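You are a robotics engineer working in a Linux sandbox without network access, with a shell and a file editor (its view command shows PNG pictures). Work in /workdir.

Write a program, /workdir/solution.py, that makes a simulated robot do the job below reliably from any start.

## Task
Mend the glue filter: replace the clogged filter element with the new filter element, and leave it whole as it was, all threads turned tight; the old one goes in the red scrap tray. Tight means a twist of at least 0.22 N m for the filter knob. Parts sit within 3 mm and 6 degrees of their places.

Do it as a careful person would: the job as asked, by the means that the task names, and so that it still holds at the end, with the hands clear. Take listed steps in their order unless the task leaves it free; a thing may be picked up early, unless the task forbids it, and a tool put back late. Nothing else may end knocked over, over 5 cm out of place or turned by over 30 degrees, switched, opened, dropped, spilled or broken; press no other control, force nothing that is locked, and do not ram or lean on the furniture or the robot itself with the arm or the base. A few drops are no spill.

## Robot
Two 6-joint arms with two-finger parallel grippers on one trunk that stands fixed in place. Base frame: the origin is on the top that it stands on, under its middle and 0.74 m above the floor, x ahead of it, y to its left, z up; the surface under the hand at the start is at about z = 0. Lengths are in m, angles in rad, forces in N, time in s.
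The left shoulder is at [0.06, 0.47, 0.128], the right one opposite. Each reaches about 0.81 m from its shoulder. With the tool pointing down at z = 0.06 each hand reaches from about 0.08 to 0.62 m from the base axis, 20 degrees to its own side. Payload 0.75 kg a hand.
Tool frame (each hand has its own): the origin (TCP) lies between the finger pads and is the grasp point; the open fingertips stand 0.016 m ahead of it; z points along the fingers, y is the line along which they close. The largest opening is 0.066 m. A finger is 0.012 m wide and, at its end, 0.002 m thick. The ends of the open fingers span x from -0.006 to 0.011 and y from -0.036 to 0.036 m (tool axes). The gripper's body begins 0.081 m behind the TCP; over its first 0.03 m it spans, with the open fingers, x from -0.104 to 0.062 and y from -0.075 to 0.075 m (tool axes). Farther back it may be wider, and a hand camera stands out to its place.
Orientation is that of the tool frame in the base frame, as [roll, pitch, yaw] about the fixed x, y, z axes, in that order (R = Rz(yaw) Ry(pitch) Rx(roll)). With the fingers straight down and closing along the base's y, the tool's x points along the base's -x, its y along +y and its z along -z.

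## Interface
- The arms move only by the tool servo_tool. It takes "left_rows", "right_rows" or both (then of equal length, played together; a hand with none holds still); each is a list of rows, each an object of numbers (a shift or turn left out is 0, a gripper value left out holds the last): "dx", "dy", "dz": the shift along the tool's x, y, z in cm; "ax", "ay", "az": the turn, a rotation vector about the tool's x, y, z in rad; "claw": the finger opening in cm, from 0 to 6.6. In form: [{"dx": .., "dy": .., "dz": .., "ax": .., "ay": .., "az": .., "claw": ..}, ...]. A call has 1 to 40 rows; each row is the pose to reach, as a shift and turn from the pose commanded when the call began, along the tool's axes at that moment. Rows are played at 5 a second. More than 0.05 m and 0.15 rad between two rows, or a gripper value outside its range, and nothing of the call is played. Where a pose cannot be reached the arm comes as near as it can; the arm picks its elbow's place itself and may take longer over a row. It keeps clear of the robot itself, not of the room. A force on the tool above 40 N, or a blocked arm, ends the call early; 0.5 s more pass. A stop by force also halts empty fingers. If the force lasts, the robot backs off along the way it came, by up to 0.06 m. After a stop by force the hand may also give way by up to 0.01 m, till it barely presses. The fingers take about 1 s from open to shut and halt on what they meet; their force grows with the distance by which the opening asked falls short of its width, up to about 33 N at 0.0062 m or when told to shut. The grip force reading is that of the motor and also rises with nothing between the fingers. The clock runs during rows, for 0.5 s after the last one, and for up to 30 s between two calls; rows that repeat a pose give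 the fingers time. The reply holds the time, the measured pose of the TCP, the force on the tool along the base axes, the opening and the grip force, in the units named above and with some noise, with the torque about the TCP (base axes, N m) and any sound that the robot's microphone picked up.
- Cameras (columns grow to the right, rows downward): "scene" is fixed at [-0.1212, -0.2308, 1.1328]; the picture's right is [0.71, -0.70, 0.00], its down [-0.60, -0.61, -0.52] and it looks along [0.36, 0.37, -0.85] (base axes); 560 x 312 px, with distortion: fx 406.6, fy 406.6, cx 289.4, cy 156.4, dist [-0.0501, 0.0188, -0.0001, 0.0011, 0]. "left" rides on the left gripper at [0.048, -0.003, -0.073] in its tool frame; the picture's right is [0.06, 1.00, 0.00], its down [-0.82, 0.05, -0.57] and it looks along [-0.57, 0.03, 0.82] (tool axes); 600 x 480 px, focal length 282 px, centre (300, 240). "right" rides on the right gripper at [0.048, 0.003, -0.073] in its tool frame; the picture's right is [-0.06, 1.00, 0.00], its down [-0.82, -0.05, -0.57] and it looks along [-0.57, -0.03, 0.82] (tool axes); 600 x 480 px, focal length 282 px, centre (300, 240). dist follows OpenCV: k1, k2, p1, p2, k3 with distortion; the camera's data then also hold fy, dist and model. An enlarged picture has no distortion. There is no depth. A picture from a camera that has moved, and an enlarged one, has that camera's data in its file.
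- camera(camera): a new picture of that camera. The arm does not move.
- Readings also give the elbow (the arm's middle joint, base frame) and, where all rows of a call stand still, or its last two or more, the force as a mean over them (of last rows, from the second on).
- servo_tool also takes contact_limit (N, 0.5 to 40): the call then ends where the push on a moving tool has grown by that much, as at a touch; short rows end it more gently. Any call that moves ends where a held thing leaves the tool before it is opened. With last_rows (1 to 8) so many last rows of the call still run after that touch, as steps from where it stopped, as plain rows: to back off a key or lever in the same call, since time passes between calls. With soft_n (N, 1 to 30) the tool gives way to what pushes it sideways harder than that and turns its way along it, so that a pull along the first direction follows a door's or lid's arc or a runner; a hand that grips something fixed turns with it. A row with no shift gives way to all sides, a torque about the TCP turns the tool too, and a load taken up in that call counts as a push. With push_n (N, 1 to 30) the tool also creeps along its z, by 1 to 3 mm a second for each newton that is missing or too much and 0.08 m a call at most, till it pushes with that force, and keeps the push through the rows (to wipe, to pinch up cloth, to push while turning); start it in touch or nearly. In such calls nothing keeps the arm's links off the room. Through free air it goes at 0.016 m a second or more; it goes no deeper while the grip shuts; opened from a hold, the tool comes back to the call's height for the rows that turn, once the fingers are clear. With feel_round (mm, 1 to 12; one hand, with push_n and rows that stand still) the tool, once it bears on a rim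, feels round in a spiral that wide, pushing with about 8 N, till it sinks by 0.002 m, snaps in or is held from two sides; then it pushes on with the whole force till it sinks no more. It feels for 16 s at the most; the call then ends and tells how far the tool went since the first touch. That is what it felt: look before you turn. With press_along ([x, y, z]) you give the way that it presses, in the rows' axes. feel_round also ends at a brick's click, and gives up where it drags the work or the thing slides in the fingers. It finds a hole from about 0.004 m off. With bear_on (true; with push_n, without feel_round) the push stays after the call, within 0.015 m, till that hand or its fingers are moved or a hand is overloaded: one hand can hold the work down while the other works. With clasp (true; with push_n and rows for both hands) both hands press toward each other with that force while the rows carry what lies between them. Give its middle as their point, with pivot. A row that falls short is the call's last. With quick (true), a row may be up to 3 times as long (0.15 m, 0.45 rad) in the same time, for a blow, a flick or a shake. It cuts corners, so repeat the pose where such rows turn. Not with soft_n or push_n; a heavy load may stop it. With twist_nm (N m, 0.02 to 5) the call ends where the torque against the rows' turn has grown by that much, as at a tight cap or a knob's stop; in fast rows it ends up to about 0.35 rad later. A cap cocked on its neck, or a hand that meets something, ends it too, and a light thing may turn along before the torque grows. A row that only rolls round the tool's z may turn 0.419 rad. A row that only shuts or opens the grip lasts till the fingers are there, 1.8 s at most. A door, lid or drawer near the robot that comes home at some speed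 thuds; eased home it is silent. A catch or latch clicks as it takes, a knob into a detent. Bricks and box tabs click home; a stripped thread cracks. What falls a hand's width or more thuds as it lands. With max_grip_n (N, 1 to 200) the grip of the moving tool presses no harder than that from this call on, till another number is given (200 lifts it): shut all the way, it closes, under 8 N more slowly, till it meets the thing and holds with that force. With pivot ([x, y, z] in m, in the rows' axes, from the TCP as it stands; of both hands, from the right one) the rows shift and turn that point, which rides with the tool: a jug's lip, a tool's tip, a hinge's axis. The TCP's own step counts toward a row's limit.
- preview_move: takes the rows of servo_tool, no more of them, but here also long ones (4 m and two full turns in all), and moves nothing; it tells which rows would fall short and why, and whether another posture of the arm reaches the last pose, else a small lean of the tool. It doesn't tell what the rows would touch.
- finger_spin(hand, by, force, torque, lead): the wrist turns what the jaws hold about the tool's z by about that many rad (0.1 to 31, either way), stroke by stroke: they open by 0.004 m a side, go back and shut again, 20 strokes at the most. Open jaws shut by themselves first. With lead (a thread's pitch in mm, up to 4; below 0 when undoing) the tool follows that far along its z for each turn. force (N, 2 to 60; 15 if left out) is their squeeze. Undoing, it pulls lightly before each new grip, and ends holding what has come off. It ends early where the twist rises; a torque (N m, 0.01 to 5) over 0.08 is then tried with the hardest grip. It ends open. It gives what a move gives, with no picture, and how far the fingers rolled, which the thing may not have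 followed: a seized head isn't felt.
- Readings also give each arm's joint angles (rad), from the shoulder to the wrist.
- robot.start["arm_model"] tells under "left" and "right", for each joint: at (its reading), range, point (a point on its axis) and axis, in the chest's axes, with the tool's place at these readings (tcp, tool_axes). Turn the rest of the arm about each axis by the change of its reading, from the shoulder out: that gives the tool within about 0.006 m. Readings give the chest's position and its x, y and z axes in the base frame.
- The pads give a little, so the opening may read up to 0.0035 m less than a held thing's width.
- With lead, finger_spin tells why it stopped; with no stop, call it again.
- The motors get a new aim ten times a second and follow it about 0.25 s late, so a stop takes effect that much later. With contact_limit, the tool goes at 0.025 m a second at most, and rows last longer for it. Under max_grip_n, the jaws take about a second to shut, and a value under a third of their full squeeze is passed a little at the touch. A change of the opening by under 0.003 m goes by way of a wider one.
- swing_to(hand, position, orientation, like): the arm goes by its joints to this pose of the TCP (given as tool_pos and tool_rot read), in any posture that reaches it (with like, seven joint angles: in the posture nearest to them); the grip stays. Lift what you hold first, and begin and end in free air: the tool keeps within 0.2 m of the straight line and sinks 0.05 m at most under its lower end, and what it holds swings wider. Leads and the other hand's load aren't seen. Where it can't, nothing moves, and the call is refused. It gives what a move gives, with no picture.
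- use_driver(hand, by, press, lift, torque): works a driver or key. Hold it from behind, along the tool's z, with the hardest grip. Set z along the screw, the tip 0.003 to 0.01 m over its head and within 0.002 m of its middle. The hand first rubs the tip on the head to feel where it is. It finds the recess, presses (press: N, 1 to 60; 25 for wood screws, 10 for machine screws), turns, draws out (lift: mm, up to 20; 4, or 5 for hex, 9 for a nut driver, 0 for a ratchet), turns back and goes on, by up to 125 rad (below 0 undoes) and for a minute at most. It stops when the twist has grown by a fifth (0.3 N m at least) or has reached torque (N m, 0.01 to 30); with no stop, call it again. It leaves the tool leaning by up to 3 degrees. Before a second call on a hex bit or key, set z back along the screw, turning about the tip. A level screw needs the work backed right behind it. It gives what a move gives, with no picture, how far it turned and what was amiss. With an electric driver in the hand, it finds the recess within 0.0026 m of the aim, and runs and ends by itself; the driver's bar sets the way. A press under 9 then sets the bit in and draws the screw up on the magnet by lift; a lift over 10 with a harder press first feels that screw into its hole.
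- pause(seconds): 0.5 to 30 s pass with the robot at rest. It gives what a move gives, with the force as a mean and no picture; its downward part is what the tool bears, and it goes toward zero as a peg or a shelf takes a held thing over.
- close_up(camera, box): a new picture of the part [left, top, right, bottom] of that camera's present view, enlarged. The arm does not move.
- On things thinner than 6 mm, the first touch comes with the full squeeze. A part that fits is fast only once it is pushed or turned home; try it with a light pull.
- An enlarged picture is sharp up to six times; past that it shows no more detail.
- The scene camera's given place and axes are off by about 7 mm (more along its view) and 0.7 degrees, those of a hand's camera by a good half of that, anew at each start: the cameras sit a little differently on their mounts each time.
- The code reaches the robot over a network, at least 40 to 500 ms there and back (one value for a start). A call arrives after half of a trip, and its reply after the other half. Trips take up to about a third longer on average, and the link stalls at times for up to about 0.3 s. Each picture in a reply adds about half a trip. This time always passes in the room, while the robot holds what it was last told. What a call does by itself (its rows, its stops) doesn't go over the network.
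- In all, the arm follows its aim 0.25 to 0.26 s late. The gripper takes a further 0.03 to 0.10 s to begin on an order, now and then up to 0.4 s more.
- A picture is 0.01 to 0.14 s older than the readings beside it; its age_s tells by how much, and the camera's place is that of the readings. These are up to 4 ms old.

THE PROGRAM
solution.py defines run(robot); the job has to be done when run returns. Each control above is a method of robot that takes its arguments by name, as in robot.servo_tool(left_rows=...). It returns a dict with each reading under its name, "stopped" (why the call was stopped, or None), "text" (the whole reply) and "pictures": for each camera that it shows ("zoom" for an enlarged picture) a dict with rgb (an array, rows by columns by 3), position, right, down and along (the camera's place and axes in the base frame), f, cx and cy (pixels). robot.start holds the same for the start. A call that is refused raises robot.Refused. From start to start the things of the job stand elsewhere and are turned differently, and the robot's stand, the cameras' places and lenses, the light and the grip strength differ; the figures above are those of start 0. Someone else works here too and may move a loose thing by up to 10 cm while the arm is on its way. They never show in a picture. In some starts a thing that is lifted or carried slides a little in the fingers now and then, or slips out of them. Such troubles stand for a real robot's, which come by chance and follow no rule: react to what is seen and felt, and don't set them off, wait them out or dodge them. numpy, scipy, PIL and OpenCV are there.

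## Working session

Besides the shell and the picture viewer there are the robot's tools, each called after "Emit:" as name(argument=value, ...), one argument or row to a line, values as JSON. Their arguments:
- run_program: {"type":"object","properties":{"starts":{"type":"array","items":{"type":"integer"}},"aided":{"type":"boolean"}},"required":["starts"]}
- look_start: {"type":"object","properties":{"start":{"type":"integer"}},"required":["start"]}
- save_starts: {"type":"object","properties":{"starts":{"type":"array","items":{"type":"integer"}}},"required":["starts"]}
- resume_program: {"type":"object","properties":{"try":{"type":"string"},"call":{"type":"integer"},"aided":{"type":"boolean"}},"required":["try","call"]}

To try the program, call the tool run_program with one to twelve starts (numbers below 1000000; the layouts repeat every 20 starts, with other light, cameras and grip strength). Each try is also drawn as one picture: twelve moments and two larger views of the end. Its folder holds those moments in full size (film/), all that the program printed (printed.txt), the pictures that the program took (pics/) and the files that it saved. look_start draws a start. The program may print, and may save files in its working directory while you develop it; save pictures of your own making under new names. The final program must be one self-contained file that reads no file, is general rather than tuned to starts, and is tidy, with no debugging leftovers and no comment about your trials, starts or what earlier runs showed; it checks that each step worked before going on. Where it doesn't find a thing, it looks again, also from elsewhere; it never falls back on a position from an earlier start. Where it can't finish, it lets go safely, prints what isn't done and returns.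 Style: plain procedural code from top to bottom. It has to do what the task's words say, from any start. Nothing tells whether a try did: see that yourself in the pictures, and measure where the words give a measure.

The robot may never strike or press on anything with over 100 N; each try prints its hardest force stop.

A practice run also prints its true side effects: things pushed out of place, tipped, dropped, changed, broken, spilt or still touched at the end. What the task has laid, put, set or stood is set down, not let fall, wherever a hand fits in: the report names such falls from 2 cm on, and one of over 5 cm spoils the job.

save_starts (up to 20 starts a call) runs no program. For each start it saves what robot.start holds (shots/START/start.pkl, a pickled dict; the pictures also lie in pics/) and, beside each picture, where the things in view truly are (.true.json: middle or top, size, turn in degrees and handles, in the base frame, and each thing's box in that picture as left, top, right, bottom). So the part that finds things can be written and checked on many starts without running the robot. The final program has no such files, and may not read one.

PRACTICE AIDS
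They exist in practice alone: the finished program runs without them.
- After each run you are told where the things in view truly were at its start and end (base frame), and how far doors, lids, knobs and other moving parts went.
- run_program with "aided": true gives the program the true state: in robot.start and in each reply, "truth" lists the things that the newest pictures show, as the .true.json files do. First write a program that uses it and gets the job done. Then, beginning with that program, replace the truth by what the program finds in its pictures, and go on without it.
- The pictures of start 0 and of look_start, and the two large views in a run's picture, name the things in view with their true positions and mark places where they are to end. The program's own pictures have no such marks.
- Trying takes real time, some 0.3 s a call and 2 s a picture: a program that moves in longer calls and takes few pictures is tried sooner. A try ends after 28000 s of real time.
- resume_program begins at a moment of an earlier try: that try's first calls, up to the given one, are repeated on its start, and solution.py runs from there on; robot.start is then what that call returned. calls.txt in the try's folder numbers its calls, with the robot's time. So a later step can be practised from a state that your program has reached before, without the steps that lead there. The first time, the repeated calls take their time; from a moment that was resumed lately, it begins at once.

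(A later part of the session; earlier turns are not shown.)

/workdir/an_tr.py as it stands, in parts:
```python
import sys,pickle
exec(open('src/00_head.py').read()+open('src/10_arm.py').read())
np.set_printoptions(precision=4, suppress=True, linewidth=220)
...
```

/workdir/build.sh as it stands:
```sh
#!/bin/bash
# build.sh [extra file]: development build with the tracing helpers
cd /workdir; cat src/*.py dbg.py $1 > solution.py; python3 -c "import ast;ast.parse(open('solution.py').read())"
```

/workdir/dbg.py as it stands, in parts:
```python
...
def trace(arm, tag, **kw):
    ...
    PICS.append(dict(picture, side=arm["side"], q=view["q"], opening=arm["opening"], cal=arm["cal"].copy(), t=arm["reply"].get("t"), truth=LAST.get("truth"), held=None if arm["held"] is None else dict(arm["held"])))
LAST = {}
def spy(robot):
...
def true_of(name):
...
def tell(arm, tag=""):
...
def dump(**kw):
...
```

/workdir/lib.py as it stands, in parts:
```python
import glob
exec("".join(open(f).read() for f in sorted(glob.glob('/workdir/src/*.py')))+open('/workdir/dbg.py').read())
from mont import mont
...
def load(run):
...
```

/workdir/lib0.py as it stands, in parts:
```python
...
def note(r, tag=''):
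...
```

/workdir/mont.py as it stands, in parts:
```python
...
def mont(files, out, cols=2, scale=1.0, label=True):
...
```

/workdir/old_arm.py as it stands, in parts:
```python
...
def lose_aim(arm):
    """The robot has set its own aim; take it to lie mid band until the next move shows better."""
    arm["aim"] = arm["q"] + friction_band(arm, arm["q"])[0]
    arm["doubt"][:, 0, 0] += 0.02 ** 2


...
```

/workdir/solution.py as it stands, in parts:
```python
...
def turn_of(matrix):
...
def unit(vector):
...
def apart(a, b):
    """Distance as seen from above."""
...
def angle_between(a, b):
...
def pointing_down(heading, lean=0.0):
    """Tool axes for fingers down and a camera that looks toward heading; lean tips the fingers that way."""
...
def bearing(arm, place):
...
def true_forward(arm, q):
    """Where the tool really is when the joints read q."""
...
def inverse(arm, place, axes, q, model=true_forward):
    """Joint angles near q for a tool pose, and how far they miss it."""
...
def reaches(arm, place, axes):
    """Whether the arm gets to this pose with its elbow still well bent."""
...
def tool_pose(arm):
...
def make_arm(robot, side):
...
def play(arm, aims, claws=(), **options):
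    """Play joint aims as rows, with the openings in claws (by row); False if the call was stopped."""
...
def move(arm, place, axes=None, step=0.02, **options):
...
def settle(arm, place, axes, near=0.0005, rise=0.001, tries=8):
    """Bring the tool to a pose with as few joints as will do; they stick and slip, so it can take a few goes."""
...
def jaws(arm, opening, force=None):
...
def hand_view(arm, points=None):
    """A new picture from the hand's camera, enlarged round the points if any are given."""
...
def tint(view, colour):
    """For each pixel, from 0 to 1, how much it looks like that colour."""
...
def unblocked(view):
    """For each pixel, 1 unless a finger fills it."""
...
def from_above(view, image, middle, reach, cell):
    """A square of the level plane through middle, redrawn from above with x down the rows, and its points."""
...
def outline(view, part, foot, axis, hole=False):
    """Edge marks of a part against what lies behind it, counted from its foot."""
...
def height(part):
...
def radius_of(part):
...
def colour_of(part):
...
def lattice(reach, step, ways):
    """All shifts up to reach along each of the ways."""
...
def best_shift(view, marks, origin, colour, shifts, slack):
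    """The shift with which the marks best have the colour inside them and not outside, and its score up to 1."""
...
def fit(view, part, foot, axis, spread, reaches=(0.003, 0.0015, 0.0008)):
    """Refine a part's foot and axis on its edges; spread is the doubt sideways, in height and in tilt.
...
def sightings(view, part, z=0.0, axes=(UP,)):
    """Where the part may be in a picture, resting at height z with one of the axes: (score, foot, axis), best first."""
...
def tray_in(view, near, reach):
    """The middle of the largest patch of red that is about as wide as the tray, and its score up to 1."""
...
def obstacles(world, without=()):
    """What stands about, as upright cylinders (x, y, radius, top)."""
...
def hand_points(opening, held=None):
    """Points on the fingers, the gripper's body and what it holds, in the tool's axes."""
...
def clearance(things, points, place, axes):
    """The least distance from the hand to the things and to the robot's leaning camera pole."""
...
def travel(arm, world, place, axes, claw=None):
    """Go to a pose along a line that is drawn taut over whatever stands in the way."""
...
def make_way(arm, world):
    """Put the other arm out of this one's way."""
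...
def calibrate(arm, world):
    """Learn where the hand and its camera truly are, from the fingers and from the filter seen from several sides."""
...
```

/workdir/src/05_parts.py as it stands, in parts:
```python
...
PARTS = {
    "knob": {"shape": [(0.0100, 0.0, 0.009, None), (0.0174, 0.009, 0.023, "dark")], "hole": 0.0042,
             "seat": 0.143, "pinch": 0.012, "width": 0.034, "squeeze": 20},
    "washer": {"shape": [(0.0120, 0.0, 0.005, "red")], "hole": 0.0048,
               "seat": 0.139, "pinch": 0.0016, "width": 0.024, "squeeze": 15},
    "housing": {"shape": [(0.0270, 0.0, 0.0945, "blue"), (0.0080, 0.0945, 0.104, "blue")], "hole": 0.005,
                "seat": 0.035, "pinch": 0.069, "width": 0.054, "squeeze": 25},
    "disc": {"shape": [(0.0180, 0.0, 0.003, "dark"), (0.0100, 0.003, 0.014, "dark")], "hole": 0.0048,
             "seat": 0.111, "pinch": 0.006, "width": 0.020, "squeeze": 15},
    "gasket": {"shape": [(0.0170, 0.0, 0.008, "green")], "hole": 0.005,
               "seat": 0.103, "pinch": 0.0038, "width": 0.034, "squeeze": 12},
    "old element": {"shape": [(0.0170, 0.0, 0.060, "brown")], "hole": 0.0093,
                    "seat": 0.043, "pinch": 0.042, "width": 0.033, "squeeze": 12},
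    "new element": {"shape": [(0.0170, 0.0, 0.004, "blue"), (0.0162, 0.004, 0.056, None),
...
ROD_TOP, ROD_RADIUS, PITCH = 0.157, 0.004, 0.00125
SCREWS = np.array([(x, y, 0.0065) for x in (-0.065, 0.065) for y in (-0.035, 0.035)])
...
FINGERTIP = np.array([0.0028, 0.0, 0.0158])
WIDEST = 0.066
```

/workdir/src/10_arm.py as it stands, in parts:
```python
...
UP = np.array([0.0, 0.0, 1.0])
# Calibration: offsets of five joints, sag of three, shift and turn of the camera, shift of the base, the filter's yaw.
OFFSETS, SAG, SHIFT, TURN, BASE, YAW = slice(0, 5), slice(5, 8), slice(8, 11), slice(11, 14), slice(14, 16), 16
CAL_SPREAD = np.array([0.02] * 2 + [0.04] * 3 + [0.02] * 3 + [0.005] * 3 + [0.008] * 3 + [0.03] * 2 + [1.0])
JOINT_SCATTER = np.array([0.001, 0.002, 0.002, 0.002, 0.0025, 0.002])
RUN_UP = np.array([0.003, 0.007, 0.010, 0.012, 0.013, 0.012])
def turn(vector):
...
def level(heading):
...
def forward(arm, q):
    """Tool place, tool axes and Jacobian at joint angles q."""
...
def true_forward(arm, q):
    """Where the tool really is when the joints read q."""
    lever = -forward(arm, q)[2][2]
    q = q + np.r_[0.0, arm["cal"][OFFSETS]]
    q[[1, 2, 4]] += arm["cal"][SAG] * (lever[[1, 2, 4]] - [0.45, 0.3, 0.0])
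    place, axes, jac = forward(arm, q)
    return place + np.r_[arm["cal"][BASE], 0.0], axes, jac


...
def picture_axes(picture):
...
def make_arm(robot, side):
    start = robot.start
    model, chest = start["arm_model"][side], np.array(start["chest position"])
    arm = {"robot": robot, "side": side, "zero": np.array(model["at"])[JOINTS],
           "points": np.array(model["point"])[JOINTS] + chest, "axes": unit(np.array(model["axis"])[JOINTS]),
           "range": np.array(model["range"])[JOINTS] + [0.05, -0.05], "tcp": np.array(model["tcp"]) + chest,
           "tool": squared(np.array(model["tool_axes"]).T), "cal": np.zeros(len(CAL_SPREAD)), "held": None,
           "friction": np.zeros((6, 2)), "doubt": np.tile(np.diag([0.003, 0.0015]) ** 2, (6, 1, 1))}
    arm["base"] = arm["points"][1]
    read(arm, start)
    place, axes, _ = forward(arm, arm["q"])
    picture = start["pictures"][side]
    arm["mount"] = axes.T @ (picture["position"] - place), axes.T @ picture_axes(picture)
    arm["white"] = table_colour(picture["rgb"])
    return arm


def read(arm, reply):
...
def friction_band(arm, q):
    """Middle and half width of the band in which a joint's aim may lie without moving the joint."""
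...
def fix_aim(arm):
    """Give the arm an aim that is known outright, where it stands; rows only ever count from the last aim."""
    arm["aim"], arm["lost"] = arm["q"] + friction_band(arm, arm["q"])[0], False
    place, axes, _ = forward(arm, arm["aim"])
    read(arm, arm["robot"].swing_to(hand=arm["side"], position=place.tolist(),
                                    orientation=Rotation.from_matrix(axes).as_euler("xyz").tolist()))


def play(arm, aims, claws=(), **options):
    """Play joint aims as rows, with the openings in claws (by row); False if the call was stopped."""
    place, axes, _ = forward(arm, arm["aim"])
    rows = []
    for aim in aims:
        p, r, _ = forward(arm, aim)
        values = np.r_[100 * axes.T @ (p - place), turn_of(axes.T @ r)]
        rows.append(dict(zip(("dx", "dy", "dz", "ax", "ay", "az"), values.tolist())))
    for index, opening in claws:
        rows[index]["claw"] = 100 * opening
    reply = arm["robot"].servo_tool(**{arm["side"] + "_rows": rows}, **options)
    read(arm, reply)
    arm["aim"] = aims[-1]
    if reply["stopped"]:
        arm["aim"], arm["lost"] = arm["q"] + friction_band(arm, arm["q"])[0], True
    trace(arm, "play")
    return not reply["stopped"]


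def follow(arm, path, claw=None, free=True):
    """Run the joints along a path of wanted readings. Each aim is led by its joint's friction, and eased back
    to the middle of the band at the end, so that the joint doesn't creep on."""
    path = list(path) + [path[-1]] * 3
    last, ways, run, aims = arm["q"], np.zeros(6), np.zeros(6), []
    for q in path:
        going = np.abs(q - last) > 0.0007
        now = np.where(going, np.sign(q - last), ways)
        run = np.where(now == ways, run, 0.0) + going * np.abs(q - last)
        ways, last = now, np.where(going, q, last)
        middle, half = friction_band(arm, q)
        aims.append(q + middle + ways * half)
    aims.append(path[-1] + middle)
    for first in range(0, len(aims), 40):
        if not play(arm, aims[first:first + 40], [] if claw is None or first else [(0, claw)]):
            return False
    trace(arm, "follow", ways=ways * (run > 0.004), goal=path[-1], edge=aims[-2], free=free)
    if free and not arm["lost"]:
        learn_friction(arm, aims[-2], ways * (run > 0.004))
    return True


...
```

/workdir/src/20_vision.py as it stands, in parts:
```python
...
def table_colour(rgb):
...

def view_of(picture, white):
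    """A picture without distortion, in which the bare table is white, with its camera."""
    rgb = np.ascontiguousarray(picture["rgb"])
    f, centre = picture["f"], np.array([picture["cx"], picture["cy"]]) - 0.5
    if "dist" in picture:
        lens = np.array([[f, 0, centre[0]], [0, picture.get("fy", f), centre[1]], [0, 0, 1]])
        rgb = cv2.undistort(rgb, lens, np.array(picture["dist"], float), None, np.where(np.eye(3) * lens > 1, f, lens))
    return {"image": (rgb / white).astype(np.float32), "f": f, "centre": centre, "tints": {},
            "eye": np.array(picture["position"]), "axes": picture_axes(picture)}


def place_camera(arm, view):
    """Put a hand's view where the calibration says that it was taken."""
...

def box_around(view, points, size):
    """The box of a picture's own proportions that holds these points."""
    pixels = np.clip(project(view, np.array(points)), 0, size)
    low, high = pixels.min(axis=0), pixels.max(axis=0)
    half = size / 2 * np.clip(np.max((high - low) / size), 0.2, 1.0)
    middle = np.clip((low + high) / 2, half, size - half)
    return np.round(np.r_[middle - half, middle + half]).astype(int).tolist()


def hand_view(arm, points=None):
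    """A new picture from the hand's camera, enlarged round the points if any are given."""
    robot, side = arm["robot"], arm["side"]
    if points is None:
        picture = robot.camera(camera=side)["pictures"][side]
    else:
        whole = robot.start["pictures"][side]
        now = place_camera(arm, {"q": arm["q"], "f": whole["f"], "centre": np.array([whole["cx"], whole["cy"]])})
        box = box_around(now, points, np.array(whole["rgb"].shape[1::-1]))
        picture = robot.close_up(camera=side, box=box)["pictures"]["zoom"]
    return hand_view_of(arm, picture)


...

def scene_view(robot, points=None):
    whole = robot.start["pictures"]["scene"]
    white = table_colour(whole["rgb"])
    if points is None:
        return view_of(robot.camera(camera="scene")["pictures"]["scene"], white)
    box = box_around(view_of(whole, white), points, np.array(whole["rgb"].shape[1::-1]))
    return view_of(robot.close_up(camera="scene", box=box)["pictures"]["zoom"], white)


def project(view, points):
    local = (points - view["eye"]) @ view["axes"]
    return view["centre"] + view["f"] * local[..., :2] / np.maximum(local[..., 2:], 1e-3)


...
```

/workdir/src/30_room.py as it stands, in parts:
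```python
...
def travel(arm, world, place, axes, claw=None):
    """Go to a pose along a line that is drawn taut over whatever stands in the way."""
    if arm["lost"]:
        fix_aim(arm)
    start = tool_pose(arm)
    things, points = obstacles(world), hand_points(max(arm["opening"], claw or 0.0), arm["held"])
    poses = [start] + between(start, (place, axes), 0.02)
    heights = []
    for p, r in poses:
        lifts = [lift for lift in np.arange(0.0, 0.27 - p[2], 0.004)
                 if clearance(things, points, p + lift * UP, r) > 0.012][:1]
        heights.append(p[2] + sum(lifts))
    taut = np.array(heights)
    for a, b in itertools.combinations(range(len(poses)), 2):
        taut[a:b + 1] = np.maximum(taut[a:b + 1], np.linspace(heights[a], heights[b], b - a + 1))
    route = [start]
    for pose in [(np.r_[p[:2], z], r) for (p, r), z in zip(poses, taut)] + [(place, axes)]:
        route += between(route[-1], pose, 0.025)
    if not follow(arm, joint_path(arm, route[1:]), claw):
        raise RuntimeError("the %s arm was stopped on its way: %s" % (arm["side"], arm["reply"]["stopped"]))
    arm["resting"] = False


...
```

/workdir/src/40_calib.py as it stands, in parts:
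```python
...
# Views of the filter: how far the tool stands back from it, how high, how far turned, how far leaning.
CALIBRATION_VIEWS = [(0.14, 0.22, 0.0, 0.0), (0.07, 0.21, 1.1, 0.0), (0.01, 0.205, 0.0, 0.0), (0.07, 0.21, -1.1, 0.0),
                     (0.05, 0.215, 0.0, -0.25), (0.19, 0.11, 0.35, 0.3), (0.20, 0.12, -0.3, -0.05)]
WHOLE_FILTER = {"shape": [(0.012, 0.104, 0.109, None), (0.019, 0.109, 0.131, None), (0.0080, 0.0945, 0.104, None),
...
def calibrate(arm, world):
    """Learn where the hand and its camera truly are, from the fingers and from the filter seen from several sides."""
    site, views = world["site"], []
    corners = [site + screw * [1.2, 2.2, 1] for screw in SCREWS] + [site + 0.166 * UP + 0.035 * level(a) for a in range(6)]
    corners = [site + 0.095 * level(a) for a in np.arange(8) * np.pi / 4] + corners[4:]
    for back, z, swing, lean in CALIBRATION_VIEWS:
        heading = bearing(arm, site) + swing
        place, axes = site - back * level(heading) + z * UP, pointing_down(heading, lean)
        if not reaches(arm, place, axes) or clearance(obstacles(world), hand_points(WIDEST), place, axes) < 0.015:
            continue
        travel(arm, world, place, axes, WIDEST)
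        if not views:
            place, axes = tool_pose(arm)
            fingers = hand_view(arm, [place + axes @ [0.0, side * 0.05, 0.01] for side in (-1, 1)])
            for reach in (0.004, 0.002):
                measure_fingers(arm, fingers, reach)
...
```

```bash
cd /workdir && python3 - <<'EOF'
import re
s=open('src/10_arm.py').read()
s=s.replace('''# Calibration: offsets of five joints, sag of three, shift and turn of the camera, shift of the base, the filter's yaw.
OFFSETS, SAG, SHIFT, TURN, BASE, YAW = slice(0, 5), slice(5, 8), slice(8, 11), slice(11, 14), slice(14, 16), 16
CAL_SPREAD = np.array([0.02] * 2 + [0.04] * 3 + [0.02] * 3 + [0.005] * 3 + [0.008] * 3 + [0.03] * 2 + [1.0])
''','''# Calibration: offsets of five joints, sag of three, shift and turn of the camera, shift and tilt of the base,
# sideways slack of the fingers, and the yaw of the filter's plate.
OFFSETS, SAG, SHIFT, TURN = slice(0, 5), slice(5, 8), slice(8, 11), slice(11, 14)
BASE, TILT, SLACK, YAW = slice(14, 17), slice(17, 19), slice(19, 21), 21
CAL_SPREAD = np.array([0.02] * 2 + [0.04] * 3 + [0.02] * 3 + [0.005] * 3 + [0.008] * 3 + [0.03, 0.03, 0.0015] +
                      [0.008] * 2 + [0.0006] * 2 + [1.0])
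''')
s=s.replace('''    lever = -forward(arm, q)[2][2]
    q = q + np.r_[0.0, arm["cal"][OFFSETS]]
    q[[1, 2, 4]] += arm["cal"][SAG] * (lever[[1, 2, 4]] - [0.45, 0.3, 0.0])
    place, axes, jac = forward(arm, q)
    return place + np.r_[arm["cal"][BASE], 0.0], axes, jac
''','''    cal, lever = arm["cal"], -forward(arm, q)[2][2]
    q = q + np.r_[0.0, cal[OFFSETS]]
    q[[1, 2, 4]] += cal[SAG] * (lever[[1, 2, 4]] - [0.45, 0.3, 0.0])
    place, axes, jac = forward(arm, q)
    tilt = turn(np.r_[cal[TILT], 0.0])
    return arm["base"] + cal[BASE] + tilt @ (place + axes[:, :2] @ cal[SLACK] - arm["base"]), tilt @ axes, jac
''')
open('src/10_arm.py','w').write(s)
s=open('src/05_parts.py').read()
s=s.replace('(0.0270, 0.0, 0.0945, "blue")','(0.0268, 0.0, 0.0945, "blue")').replace('"hole": 0.0042,','"hole": 0.00425,')
open('src/05_parts.py','w').write(s)
s=open('src/40_calib.py').read()
s=s.replace('''    corners = [site + screw * [1.2, 2.2, 1] for screw in SCREWS] + [site + 0.166 * UP + 0.035 * level(a) for a in range(6)]
    corners = [site + 0.095 * level(a) for a in np.arange(8) * np.pi / 4] + corners[4:]
''','''    corners = [site + z * UP + radius * level(angle) for radius, z in ((0.095, 0.0), (0.035, 0.166))
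               for angle in np.arange(8) * np.pi / 4]
''')
s=s.replace('''CALIBRATION_VIEWS = [(0.14, 0.22, 0.0, 0.0), (0.07, 0.21, 1.1, 0.0), (0.01, 0.205, 0.0, 0.0), (0.07, 0.21, -1.1, 0.0),
                     (0.05, 0.215, 0.0, -0.25), (0.19, 0.11, 0.35, 0.3), (0.20, 0.12, -0.3, -0.05)]''',
'''CALIBRATION_VIEWS = [(0.14, 0.22, 0.0, 0.0), (0.19, 0.11, 0.35, 0.3), (0.20, 0.12, -0.3, -0.05),
                     (0.07, 0.21, -1.1, 0.0), (0.05, 0.215, 0.0, -0.25), (0.07, 0.21, 1.1, 0.0),
                     (0.01, 0.205, 0.0, 0.0), (0.0, 0.185, 0.0, 0.0)]''')
open('src/40_calib.py','w').write(s)
EOF
python3 - <<'EOF'
import sys; sys.path.insert(0,'/workdir')
from lib import *
import json
for i in range(20):
    T=json.load(open(f'/workdir/shots/{i}/pics/000_scene.true.json'))['things']
    print(i,[(t['name'][:10],t.get('centre')) for t in T if 'centre' in t and 'knob' not in t['name']])
mont([f'/workdir/shots/{i}/pics/000_scene.png' for i in (1,2,3,4,5,9,12,17,18)],'/workdir/v/a.png',3,1.0)
EOF
```

```text
0 [('new filter', [0.262, 0.026, 0.03]), ('filter hou', [0.148, 0.02, 0.087]), ('red scrap ', [0.248, 0.3, 0.018])]
1 [('new filter', [0.107, -0.147, 0.03]), ('filter hou', [0.148, 0.02, 0.087]), ('red scrap ', [0.248, 0.3, 0.018])]
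2 [('new filter', [0.262, -0.022, 0.03]), ('filter hou', [0.148, 0.02, 0.087]), ('red scrap ', [0.248, 0.3, 0.018])]
3 [('new filter', [0.263, 0.131, 0.03]), ('filter hou', [0.148, 0.07, 0.087]), ('red scrap ', [0.248, 0.35, 0.018]), ('leaflet', [0.465, 0.161, 0.133])]
4 [('new filter', [0.252, 0.031, 0.03]), ('filter hou', [0.148, 0.02, 0.087]), ('red scrap ', [0.248, 0.3, 0.018]), ('leaflet', [0.412, -0.014, 0.133])]
5 [('new filter', [0.218, 0.114, 0.03]), ('filter hou', [0.102, 0.03, 0.087]), ('red scrap ', [0.002, -0.25, 0.018])]
6 [('new filter', [0.198, -0.09, 0.03]), ('filter hou', [0.148, 0.07, 0.087]), ('red scrap ', [0.248, 0.35, 0.018])]
7 [('new filter', [0.11, -0.205, 0.03]), ('filter hou', [0.148, 0.02, 0.087]), ('red scrap ', [0.248, 0.3, 0.018]), ('leaflet', [0.458, 0.057, 0.133])]
8 [('new filter', [0.239, -0.012, 0.03]), ('filter hou', [0.148, 0.02, 0.087]), ('leaflet', [0.477, 0.133, 0.133]), ('red scrap ', [0.248, 0.3, 0.018])]
9 [('new filter', [0.238, 0.086, 0.03]), ('filter hou', [0.102, 0.03, 0.087]), ('red scrap ', [0.002, -0.25, 0.018])]
10 [('new filter', [0.054, -0.165, 0.03]), ('filter hou', [0.148, 0.02, 0.087]), ('red scrap ', [0.248, 0.3, 0.018]), ('leaflet', [0.398, -0.048, 0.133])]
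11 [('new filter', [0.209, -0.196, 0.03]), ('filter hou', [0.148, 0.02, 0.087]), ('leaflet', [0.501, -0.07, 0.133]), ('red scrap ', [0.248, 0.3, 0.018])]
12 [('new filter', [0.098, -0.131, 0.03]), ('filter hou', [0.148, 0.02, 0.087]), ('red scrap ', [0.248, 0.3, 0.018]), ('leaflet', [0.44, -0.019, 0.133])]
13 [('new filter', [0.245, 0.086, 0.03]), ('filter hou', [0.148, 0.02, 0.087]), ('red scrap ', [0.248, 0.3, 0.018])]
14 [('new filter', [0.291, 0.023, 0.03]), ('filter hou', [0.148, 0.02, 0.087]), ('red scrap ', [0.248, 0.3, 0.018]), ('leaflet', [0.486, 0.009, 0.133])]
15 [('new filter', [0.292, -0.32, 0.03]), ('filter hou', [0.148, 0.02, 0.087]), ('leaflet', [0.48, 0.144, 0.133]), ('red scrap ', [0.248, 0.3, 0.018])]
16 [('new filter', [0.129, -0.149, 0.03]), ('filter hou', [0.148, 0.02, 0.087]), ('red scrap ', [0.248, 0.3, 0.018]), ('leaflet', [0.433, -0.033, 0.133])]
17 [('new filter', [0.09, -0.184, 0.03]), ('filter hou', [0.148, -0.03, 0.087]), ('leaflet', [0.393, -0.114, 0.133]), ('red scrap ', [0.248, 0.25, 0.018])]
18 [('new filter', [0.168, -0.152, 0.03]), ('filter hou', [0.148, 0.02, 0.087]), ('leaflet', [0.44, 0.04, 0.133]), ('red scrap ', [0.248, 0.3, 0.018])]
19 [('new filter', [0.287, 0.016, 0.03]), ('filter hou', [0.148, 0.02, 0.087]), ('red scrap ', [0.248, 0.3, 0.018]), ('leaflet', [0.501, 0.083, 0.133])]
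```

View /workdir/v/a.png

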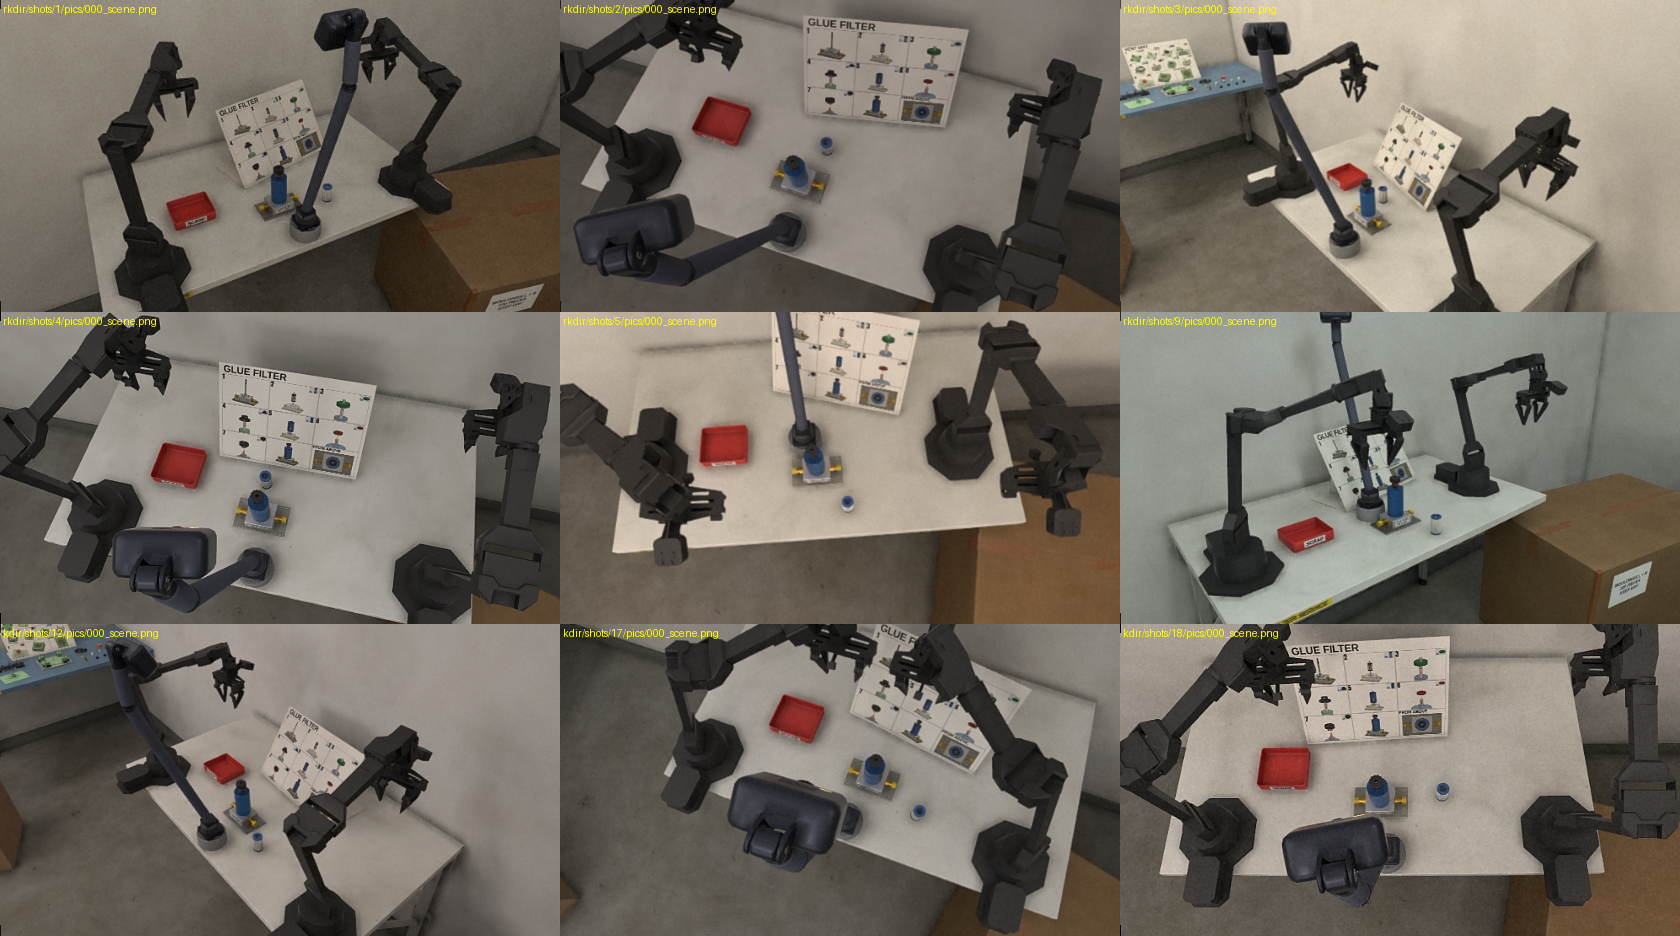

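```bash
cd /workdir && head -12 runs/015_start12/calls.txt && tail -3 runs/015_start12/calls.txt && python3 - <<'EOF'
s=open('src/10_arm.py').read()
s=s.replace('''    arm["white"] = table_colour(picture["rgb"])
''','''    arm["white"], arm["lens"] = table_colour(picture["rgb"]), lens_of(picture)
    arm["resting"] = False
    fix_aim(arm)
''')
s=s.replace('''    arm["aim"], arm["lost"] = arm["q"] + friction_band(arm, arm["q"])[0], False
''','''    arm["aim"] = arm["q"] + friction_band(arm, arm["q"])[0]
''')
s=s.replace('''    arm["aim"] = aims[-1]
    if reply["stopped"]:
        arm["aim"], arm["lost"] = arm["q"] + friction_band(arm, arm["q"])[0], True
    trace(arm, "play")
    return not reply["stopped"]
''','''    arm["aim"], arm["stopped"] = aims[-1], reply["stopped"]
    trace(arm, "play")
    if arm["stopped"]:
        fix_aim(arm)
    return not arm["stopped"]
''')
s=s.replace('def follow(arm, path, claw=None, free=True):','def follow(arm, path, claw=None, free=True, **options):')
s=s.replace('[] if claw is None or first else [(0, claw)]):','[] if claw is None or first else [(0, claw)], **options):')
s=s.replace('if free and not arm["lost"]:','if free:')
open('src/10_arm.py','w').write(s)

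s=open('src/20_vision.py').read()
s=s.replace('''def view_of(picture, white):''','''def lens_of(picture):
    return {"f": picture["f"], "centre": np.array([picture["cx"], picture["cy"]]) - 0.5,
            "size": np.array(picture["rgb"].shape[1::-1])}


def view_of(picture, white):''')
s=s.replace('''    rgb = np.ascontiguousarray(picture["rgb"])
    f, centre = picture["f"], np.array([picture["cx"], picture["cy"]]) - 0.5
    if "dist" in picture:
        lens = np.array([[f, 0, centre[0]], [0, picture.get("fy", f), centre[1]], [0, 0, 1]])
        rgb = cv2.undistort(rgb, lens, np.array(picture["dist"], float), None, np.where(np.eye(3) * lens > 1, f, lens))
    return {"image": (rgb / white).astype(np.float32), "f": f, "centre": centre, "tints": {},
            "eye": np.array(picture["position"]), "axes": picture_axes(picture)}
''','''    view, rgb = lens_of(picture), np.ascontiguousarray(picture["rgb"])
    if "dist" in picture:
        given, wanted = (np.array([[view["f"], 0, view["centre"][0]], [0, fy, view["centre"][1]], [0, 0, 1]])
                         for fy in (picture.get("fy", view["f"]), view["f"]))
        rgb = cv2.undistort(rgb, given, np.array(picture["dist"], float), None, wanted)
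    return dict(view, image=(rgb / white).astype(np.float32), white=white, tints={},
                eye=np.array(picture["position"]), axes=picture_axes(picture))
''')
s=s.replace('''def box_around(view, points, size):
    """The box of a picture's own proportions that holds these points."""
''','''def box_around(view, points):
    """The box of a picture's own proportions that holds these points."""
    size = view["size"]
''')
s=s.replace('''        whole = robot.start["pictures"][side]
        now = place_camera(arm, {"q": arm["q"], "f": whole["f"], "centre": np.array([whole["cx"], whole["cy"]])})
        box = box_around(now, points, np.array(whole["rgb"].shape[1::-1]))
''','''        box = box_around(place_camera(arm, dict(arm["lens"], q=arm["q"])), points)
''')
a=s.index('def scene_view'); b=s.index('def project')
s=s[:a]+'''def scene_view(world, points=None):
    """A new picture from the scene camera, enlarged round the points if any are given."""
    robot, first = world["robot"], world["scene"]
    if points is None:
        picture = robot.camera(camera="scene")["pictures"]["scene"]
    else:
        picture = robot.close_up(camera="scene", box=box_around(first, points))["pictures"]["zoom"]
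    return dict(view_of(picture, first["white"]), eye=first["eye"])


'''+s[b:]
open('src/20_vision.py','w').write(s)

s=open('src/30_room.py').read()
s=s.replace('''    if arm["lost"]:
        fix_aim(arm)
''','')
s=s.replace('arm["reply"]["stopped"]','arm["stopped"]')
open('src/30_room.py','w').write(s)
EOF
```

```text
1 1.1 s swing_to
2 2.1 s swing_to
3 4.8 s servo_tool
4 9.6 s servo_tool
5 9.8 s close_up
6 10.7 s camera
7 15.9 s servo_tool
8 16.1 s close_up
9 21.3 s servo_tool
10 21.6 s close_up
11 27.1 s servo_tool
12 27.4 s close_up
65 127.1 s close_up
66 130.0 s servo_tool
67 130.2 s close_up
```

```bash
cd /workdir && cat > src/50_find.py <<'EOF'


# ---------------------------------------------------------------- finding things

def see(arm, part, foot, axis, spread, ways, reach=0.008):
    """Look closely at a part that should be within reach of this place, along the ways: its foot, its axis,
    and the share of its outline that is borne out."""
    margins = (radius_of(part) + reach) * np.vstack([np.eye(3), -np.eye(3)])
    view = hand_view(arm, np.vstack([foot + margins, foot + axis * height(part) + margins]))
    shift = best_shift(view, outline(view, part, foot, axis), foot, colour_of(part), lattice(reach, 0.001, ways), 0.0015)[1]
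    found = fit(view, part, foot + shift, axis, spread)
    note(arm, part, foot, axis, found)
    return found


def look_over(arm, world, place):
    """A wide picture of a place on the table, from well above."""
    heading = bearing(arm, place)
    for back, lean in itertools.product(np.arange(0.02, 0.5, 0.03), (0.0, 0.3)):
        spot, axes = np.r_[place[:2], 0.24] - (back + 0.24 * lean) * level(heading), pointing_down(heading, lean)
        if apart(spot, arm["base"]) < 0.2:
            spot = np.r_[arm["base"][:2], 0.24] + 0.2 * level(heading)
        if clearance(obstacles(world), hand_points(WIDEST), spot, axes) > 0.03 and reaches(arm, spot, axes):
            make_way(arm, world)
            travel(arm, world, spot, axes, WIDEST)
            break
    return hand_view(arm)


def nearest_arm(world, place):
    return min(world["arms"], key=lambda arm: apart(arm["base"], place))


def bare_spots(view, middle):
    """Points round middle that have bare table for some way round them."""
    cell = 0.004
    bare, points = from_above(view, tint(view, "table") * unblocked(view), middle * [1, 1, 0], 0.25, cell)
    bare = cv2.medianBlur((bare > 0.5).astype(np.uint8), 3)
    room = cv2.distanceTransform(np.pad(bare, 1), cv2.DIST_L2, 5)[1:-1, 1:-1] * cell
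    return points[::3, ::3][room[::3, ::3] > 0.04]


def survey(robot):
    picture = robot.start["pictures"]["scene"]
    scene = view_of(picture, table_colour(picture["rgb"]))
    site = sightings(scene, PARTS["housing"], PARTS["housing"]["seat"])[0][1] * [1, 1, 0]
    parts = {name: dict(part, name=name, foot=site + part["seat"] * UP, axis=UP, state="on rod")
             for name, part in PARTS.items()}
    parts["new element"].update(foot=sightings(scene, PARTS["new element"])[0][1], state="on table")
    return {"robot": robot, "scene": scene, "arms": [make_arm(robot, side) for side in ("left", "right")],
            "site": site, "yaw": np.pi / 2, "tray": tray_in(scene, site, 0.6)[1], "parts": parts}


def get_ready(world):
    """Calibrate both arms, the one nearer to the filter last, and find bare table between it and the filter."""
    world["arms"].sort(key=lambda arm: apart(arm["base"], world["site"]))
    for arm in world["arms"][::-1]:
        make_way(arm, world)
        if not calibrate(arm, world):
            raise RuntimeError("the %s arm could not be calibrated on the filter" % arm["side"])
        shift = arm["cal"][BASE] * [1, 1, 0]
        for place in [world["site"], world["tray"], world["scene"]["eye"]] + [part["foot"] for part in world["parts"].values()]:
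            place -= shift
        for other in world["arms"]:
            other["cal"][BASE] -= shift * other["cal"].any()
        world["yaw"] = arm["cal"][YAW]
    middle = 0.5 * (world["site"] + arm["base"])
    view = look_over(arm, world, middle)
    world["spots"] = bare_spots(view, middle)
    score, tray = tray_in(view, world["tray"], 0.08)
    print("tray", world["tray"], tray, score, len(world["spots"]))
    if score > 0.6:
        world["tray"] = tray
EOF
cat > src/60_handle.py <<'EOF'


# ---------------------------------------------------------------- taking and putting

SWINGS = np.array([0.0, 0.4, -0.4, 0.8, -0.8, 1.2, -1.2, 1.6, -1.6])


def grip_place(part, foot, axes):
    """Where the tool has to be for the fingertips to pinch a part. The knob goes on the wrist's own axis."""
    return foot + part["pinch"] * UP - axes @ (FINGERTIP * [part["name"] != "knob", 1, 1])


def gape(part):
    return min(part["width"] + 0.016, WIDEST)


def carrying(arm, foot, heading):
    """The tool pose that stands the held part upright on this place."""
    axes = pointing_down(heading)
    axis = axes @ arm["held"]["axis"]
    axes = turn(unit(np.cross(axis, UP)) * angle_between(axis, UP)) @ axes
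    return foot - axes @ arm["held"]["foot"], axes


def held_pose(arm):
    place, axes = tool_pose(arm)
    return place + axes @ arm["held"]["foot"], axes @ arm["held"]["axis"]


def note_hold(arm, part, foot, axis):
    place, axes = tool_pose(arm)
    arm["held"] = {"part": part, "foot": axes.T @ (foot - place), "axis": axes.T @ axis}
    part.update(state="held")


def has_hold(arm, part):
    return part["width"] - 0.0045 < arm["opening"] < part["width"] + 0.003


def check_hold(arm):
    """See how the part sits between the fingers now."""
    part, axes = arm["held"]["part"], tool_pose(arm)[1]
    if not has_hold(arm, part):
        raise RuntimeError("the %s has left the fingers" % part["name"])
    foot, axis, share = see(arm, part, *held_pose(arm), (0.002, 0.002, 0.05), axes.T[[0, 2]], 0.006)
    if share < 0.4:
        raise RuntimeError("the %s is not seen between the fingers" % part["name"])
    note_hold(arm, part, foot, axis)
    tell_hold(arm)


def choose_grip(world, part, goal):
    """An arm and tool axes with which the part can be taken and then brought to goal."""
    things, choices = obstacles(world, [part["name"]]), []
    on_rod = part["state"] == "on rod"
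    for (rank, arm), lean, swing in itertools.product(enumerate(world["arms"]), (0.0, 0.15, 0.3, 0.45), SWINGS):
        axes = pointing_down(bearing(arm, part["foot"]) + swing, lean)
        room = 0.02 if on_rod else clearance(things, hand_points(gape(part)), grip_place(part, part["foot"], axes), axes)
        if room > 0.002:
            choices.append((0.5 * rank + 4 * lean + 0.3 * abs(swing) - 100 * min(room, 0.02), arm, lean, axes))
    for _, arm, lean, axes in sorted(choices, key=lambda choice: choice[0]):
        above = part["foot"] * [1, 1, 0] + (ROD_TOP + 0.012 if on_rod else 0.06) * UP
        stops = [(part["foot"], axes), (above, axes)]
        if goal is not None:
            stops.append((goal, pointing_down(bearing(arm, goal), lean)))
        if all(reaches(arm, grip_place(part, foot, axes), axes) for foot, axes in stops):
            return arm, axes
    raise RuntimeError("no arm can take the %s where it is" % part["name"])


def reach_for(world, part, goal=None):
    """Bring open fingers round a part, going by what the hand's camera sees of it."""
    on_rod = part["state"] == "on rod"
    arm, axes = choose_grip(world, part, goal)
    make_way(arm, world)
    top = max(part["foot"][2] + height(part), ROD_TOP * on_rod) + 0.018
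    travel(arm, world, grip_place(part, np.r_[part["foot"][:2], top - part["pinch"]], axes), axes, gape(part))
    spread = (0.001, 0.001, 0.01) if on_rod else (0.01, 0.001, 0.01)
    foot, _, share = see(arm, part, part["foot"], UP, spread, np.eye(3)[:2], 0.002 if on_rod else 0.02)
    if share < 0.4:
        raise RuntimeError("the %s is not where it was" % part["name"])
    if not on_rod:
        part["foot"] = foot
    place = grip_place(part, part["foot"], axes)
    settle(arm, np.r_[place[:2], tool_pose(arm)[0][2]], axes, 0.0015, 0.004)
    tell_miss(arm, "hover", place, axes)
    if not move(arm, place, axes, 0.007, contact_limit=20):
        raise RuntimeError("the fingers met something on the way down to the %s" % part["name"])
    tell_miss(arm, "down", place, axes)
    settle(arm, place, axes, 0.0012, 0.0008, 3)
    tell_miss(arm, "settled", place, axes)
    return arm


def grip(arm, part):
    foot, axis = part["foot"], part["axis"]
    jaws(arm, 0.0, part["squeeze"])
    tell(arm, "grip")
    if not has_hold(arm, part):
        raise RuntimeError("the fingers did not close on the %s" % part["name"])
    note_hold(arm, part, foot, axis)


def lift(arm, z):
    """Raise the held part straight up till its foot is at z."""
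    part, place = arm["held"]["part"], tool_pose(arm)[0]
    if not move(arm, place + (z - held_pose(arm)[0][2]) * UP, step=0.008, free=False) or not has_hold(arm, part):
        raise RuntimeError("the %s did not come up with the fingers" % part["name"])
    tell(arm, "lifted")


def take(world, part, goal=None):
    on_rod = part["state"] == "on rod"
    arm = reach_for(world, part, goal)
    grip(arm, part)
    check_hold(arm)
    lift(arm, ROD_TOP + 0.008 if on_rod else 0.02)
    return arm


def let_go(arm, state):
    """Open the fingers and draw them up off the part."""
    part, (place, axes) = arm["held"]["part"], tool_pose(arm)
    part.update(zip(("foot", "axis"), held_pose(arm)), state=state)
    arm["held"] = None
    jaws(arm, gape(part))
    top = max(part["foot"][2] + height(part), ROD_TOP * (state == "on rod")) + 0.018
    move(arm, place + (top - (place + axes @ FINGERTIP)[2]) * UP, step=0.01)


def free_spot(arm, world):
    """A place on the bare table for the held part, and the heading with which the hand has room there."""
    part, things, choices = arm["held"]["part"], obstacles(world), []
    points, home = hand_points(gape(part)), world["site"] + 0.17 * unit((arm["base"] - world["site"]) * [1, 1, 0])
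    for spot in world["spots"]:
        gap = np.min(np.linalg.norm(things[:, :2] - spot[:2], axis=1) - things[:, 2]) - radius_of(part)
        for swing in SWINGS[:7] if gap > 0.02 else ():
            heading = bearing(arm, spot) + swing
            room = clearance(things, points, *carrying(arm, spot, heading))
            if room > 0.012:
                cost = apart(spot, home) + 0.03 * abs(swing) - 3 * min(room, 0.025) - 3 * min(gap, 0.04)
                choices.append((cost, spot, heading))
    for _, spot, heading in sorted(choices, key=lambda choice: choice[0]):
        if reaches(arm, *carrying(arm, spot, heading)):
            return spot, heading
    raise RuntimeError("there is no free place for the %s" % part["name"])


def set_down(arm, world, spot, heading, state):
    part = arm["held"]["part"]
    travel(arm, world, *carrying(arm, spot + 0.02 * UP, heading))
    check_hold(arm)
    move(arm, *carrying(arm, spot - 0.001 * UP, heading), 0.005, free=False, contact_limit=20)
    tell_miss(arm, "set down", *carrying(arm, spot, heading))
    if held_pose(arm)[0][2] > spot[2] + 0.005:
        raise RuntimeError("something is under the %s" % part["name"])
    let_go(arm, state)
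    foot, _, share = see(arm, part, np.r_[part["foot"][:2], spot[2]], UP, (0.005, 0.001, 0.01), np.eye(3)[:2])
    if share < 0.4:
        raise RuntimeError("the %s does not stand where it was put" % part["name"])
    part.update(foot=foot, axis=UP)


def put_on_rod(arm, world):
    """Lower the held part over the rod to its seat, easing it through each narrow place."""
    part, site = arm["held"]["part"], world["site"]
    heading = bearing(arm, site)
    travel(arm, world, *carrying(arm, site + (ROD_TOP + 0.012) * UP, heading))
    check_hold(arm)
    for gate in part["gates"]:
        for offset in [np.zeros(3)] + [0.0015 * level(heading + k * np.pi / 2) for k in (0, 2, 1, 3)]:
            before = carrying(arm, site + offset + (gate + 0.004) * UP, heading)
            move(arm, *before, 0.007, free=gate == ROD_TOP)
            tell_miss(arm, "before", *before)
            settle(arm, *before, 0.0005, 0.0015, 5)
            tell_miss(arm, "settled", *before)
            through = carrying(arm, site + offset + (gate - 0.004) * UP, heading)
            move(arm, *through, 0.002, free=False)
            tell_miss(arm, "through", *through)
            if held_pose(arm)[0][2] < gate - 0.002:
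                break
        else:
            raise RuntimeError("the %s does not go over the rod" % part["name"])
    seat = carrying(arm, site + offset + part.get("rest", part["seat"]) * UP, heading)
    move(arm, *seat, 0.006, free=False, contact_limit=20)
    tell_miss(arm, "seat", *seat)
    let_go(arm, "on rod")
    foot, _, share = see(arm, part, part["foot"], UP, (0.001, 0.004, 0.02), [UP], 0.006)
    part.update(foot=site + part.get("rest", part["seat"]) * UP, axis=UP)
EOF
cat > src/70_knob.py <<'EOF'


# ---------------------------------------------------------------- the knob

ROLL = np.eye(6)[5]


def roll_range(arm, world):
    """The span of wrist angles, round the present one, in which the hand keeps clear."""
    things, points, ends = obstacles(world, ["filter"] + list(PARTS)), hand_points(WIDEST), []
    for limit in arm["range"][5]:
        end = arm["q"][5]
        for angle in np.linspace(end, limit - 0.1 * np.sign(limit), 30):
            if clearance(things, points, *true_forward(arm, np.r_[arm["q"][:5], angle])[:2]) < 0.015:
                break
            end = angle
        ends.append(end)
    return ends


def roll(arm, aim, by, step=0.4, **options):
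    count = int(abs(by) / step) + 1
    return play(arm, [aim + ROLL * by * min(k, count) / count for k in range(count + 2)], **options)


def twist(arm, by, step=0.4, **options):
    """Turn the gripped knob, clockwise if by is over 0, with the arm bearing lightly the way that the thread goes."""
    place, axes = tool_pose(arm)
    goal = inverse(arm, place - np.sign(by) * PITCH * UP, axes, arm["q"])[0]
    middle, half = friction_band(arm, goal)
    return roll(arm, goal + middle + np.sign(np.round((goal - arm["q"]) / 0.0014)) * half, by, step, **options)


def new_grip(arm, knob, angle, squeeze):
    """Open the fingers, roll the wrist to this angle, and take the knob again."""
    arm["held"] = None
    play(arm, [arm["q"] + friction_band(arm, arm["q"])[0]] * 2, [(1, gape(knob))])
    roll(arm, arm["aim"], angle - arm["q"][5])
    axes = tool_pose(arm)[1]
    axes = turn(np.cross(axes[:, 2], -UP)) @ axes
    tell_miss(arm, "regrip", grip_place(knob, knob["foot"], axes), axes)
    settle(arm, grip_place(knob, knob["foot"], axes), axes, 0.0015, 0.0015, 3)
    jaws(arm, 0.0, squeeze)
    if not has_hold(arm, knob):
        raise RuntimeError("the fingers did not close on the knob")


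def unscrew(world):
    knob = world["parts"]["knob"]
    arm = reach_for(world, knob)
    low, high = roll_range(arm, world)
    print("range", low, high)
    turned = 0.0
    while turned < 100.0:
        new_grip(arm, knob, high, knob["squeeze"])
        twist(arm, low - high)
        tell(arm, "twisted")
        turned += high - arm["q"][5]
        knob["foot"] = world["site"] + min(knob["seat"] + turned * PITCH / (2 * np.pi), knob["rest"]) * UP
        start = tool_pose(arm)[0]
        move(arm, start + 0.003 * UP, step=0.002, free=False)
        rise = tool_pose(arm)[0][2] - start[2]
        tell(arm, "turned %.1f rise %.1f" % (turned, rise * 1000))
        if rise > 0.002 and turned > 30:
            note_hold(arm, knob, knob["foot"] + rise * UP, UP)
            check_hold(arm)
            lift(arm, ROD_TOP + 0.008)
            return arm
    raise RuntimeError("the knob does not come off")
EOF
python3 - <<'EOF'
s=open('/workdir/src/05_parts.py').read()
s=s.replace('''"seat": 0.143, "pinch"''','''"gates": [0.157], "rest": 0.151, "seat": 0.143, "pinch"''')
s=s.replace('''"seat": 0.139, "pinch": 0.0016''','''"gates": [0.157], "seat": 0.139, "pinch": 0.0008''')
s=s.replace('''"seat": 0.035,''','''"gates": [0.157, 0.064, 0.043], "seat": 0.035,''')
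s=s.replace('''"seat": 0.111,''','''"gates": [0.157], "seat": 0.111,''')
s=s.replace('''"seat": 0.103,''','''"gates": [0.157], "seat": 0.103,''')
s=s.replace('''"seat": 0.043,''','''"gates": [0.157, 0.049], "seat": 0.043,''')
open('/workdir/src/05_parts.py','w').write(s)
s=open('/workdir/dbg.py').read()
a=s.index('LAST = {}'); b=s.index('NAMES =')
s=s[:a]+'''LAST = {"calls": 0}
def spy(robot):
    for name in ("camera", "close_up", "servo_tool", "swing_to", "pause", "preview_move", "finger_spin"):
        def wrap(f, name):
            def g(**k):
                LAST["calls"] += 1
                r = f(**k)
                if name in ("camera", "close_up"): LAST["truth"] = r.get("truth")
                return r
            return g
        setattr(robot, name, wrap(getattr(robot, name), name))
'''+s[b:]
s+='''def note(arm, part, foot, axis, found):
    PICS[-1].update(part=part["name"], guess=(foot, axis), found=found, state=part["state"], call=LAST["calls"])
    print("  see #%d" % LAST["calls"], part["name"], part["state"], "foot", np.round(found[0]*1000, 1), "moved", np.round((found[0]-foot)*1000, 1), "tilt", np.round(np.degrees(found[1][:2]), 1), "share %.2f" % found[2], true_of(part["name"]))
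def tell_hold(arm):
    print("  hold", np.round(arm["held"]["foot"]*1000, 1), np.round(np.degrees(arm["held"]["axis"][:2]), 1))
def tell_miss(arm, tag, place, axes):
    p, R = tool_pose(arm); r = arm["reply"]; s = arm["side"]
    print("  ", tag, s, "t", r.get("t"), "miss", np.round((p-place)*1000, 1), "deg", np.round(np.degrees(turn_of(R@axes.T)), 1), "F", r.get(s+"_contact_force"))
def checkpoint(world, tag):
    w = dict(world, robot=None, arms=[{k: v for k, v in a.items() if k not in ("robot", "views", "reply")} for a in world["arms"]], scene=dict(world["scene"], tints={}))
    pickle.dump(w, open("state_%d.pkl" % LAST["calls"], "wb")); print("== %s: call %d" % (tag, LAST["calls"]), flush=True)
def restore(robot, run, call):
    w = pickle.load(open("/workdir/runs/%s/state_%d.pkl" % (run, call), "rb")); w["robot"] = robot; LAST["calls"] = call
    for a in w["arms"]:
        a["robot"] = robot; a["reply"] = robot.start
        for n, p in w["parts"].items(): p.update(PARTS[n])
    return w
'''
open('/workdir/dbg.py','w').write(s)
EOF
cat > e3.py <<'EOF'

def run(robot):
    spy(robot)
    world = survey(robot)
    try:
        get_ready(world); checkpoint(world, "ready")
        P = world["parts"]
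        arm = unscrew(world)
        set_down(arm, world, *free_spot(arm, world), "on table"); checkpoint(world, "knob off")
        for n in ("washer", "housing", "disc", "gasket"):
            arm = take(world, P[n])
            set_down(arm, world, *free_spot(arm, world), "on table"); checkpoint(world, n + " off")
        arm = take(world, P["old element"], world["tray"] + 0.04 * UP)
        set_down(arm, world, world["tray"], bearing(arm, world["tray"]), "in tray"); checkpoint(world, "old off")
        for n in ("new element", "gasket", "disc", "housing", "washer", "knob"):
            arm = take(world, P[n], world["site"] + (ROD_TOP + 0.012) * UP)
            put_on_rod(arm, world); checkpoint(world, n + " on")
    except RuntimeError as e:
        print("FAILED", e)
    finally: dump(site=world["site"], arms={a["side"]: {k: v for k, v in a.items() if k not in ("robot", "views", "reply")} for a in world["arms"]})
EOF
./build.sh e3.py && python3 -m pyflakes solution.py 2>/dev/null | head
```

```text
(no output)
```

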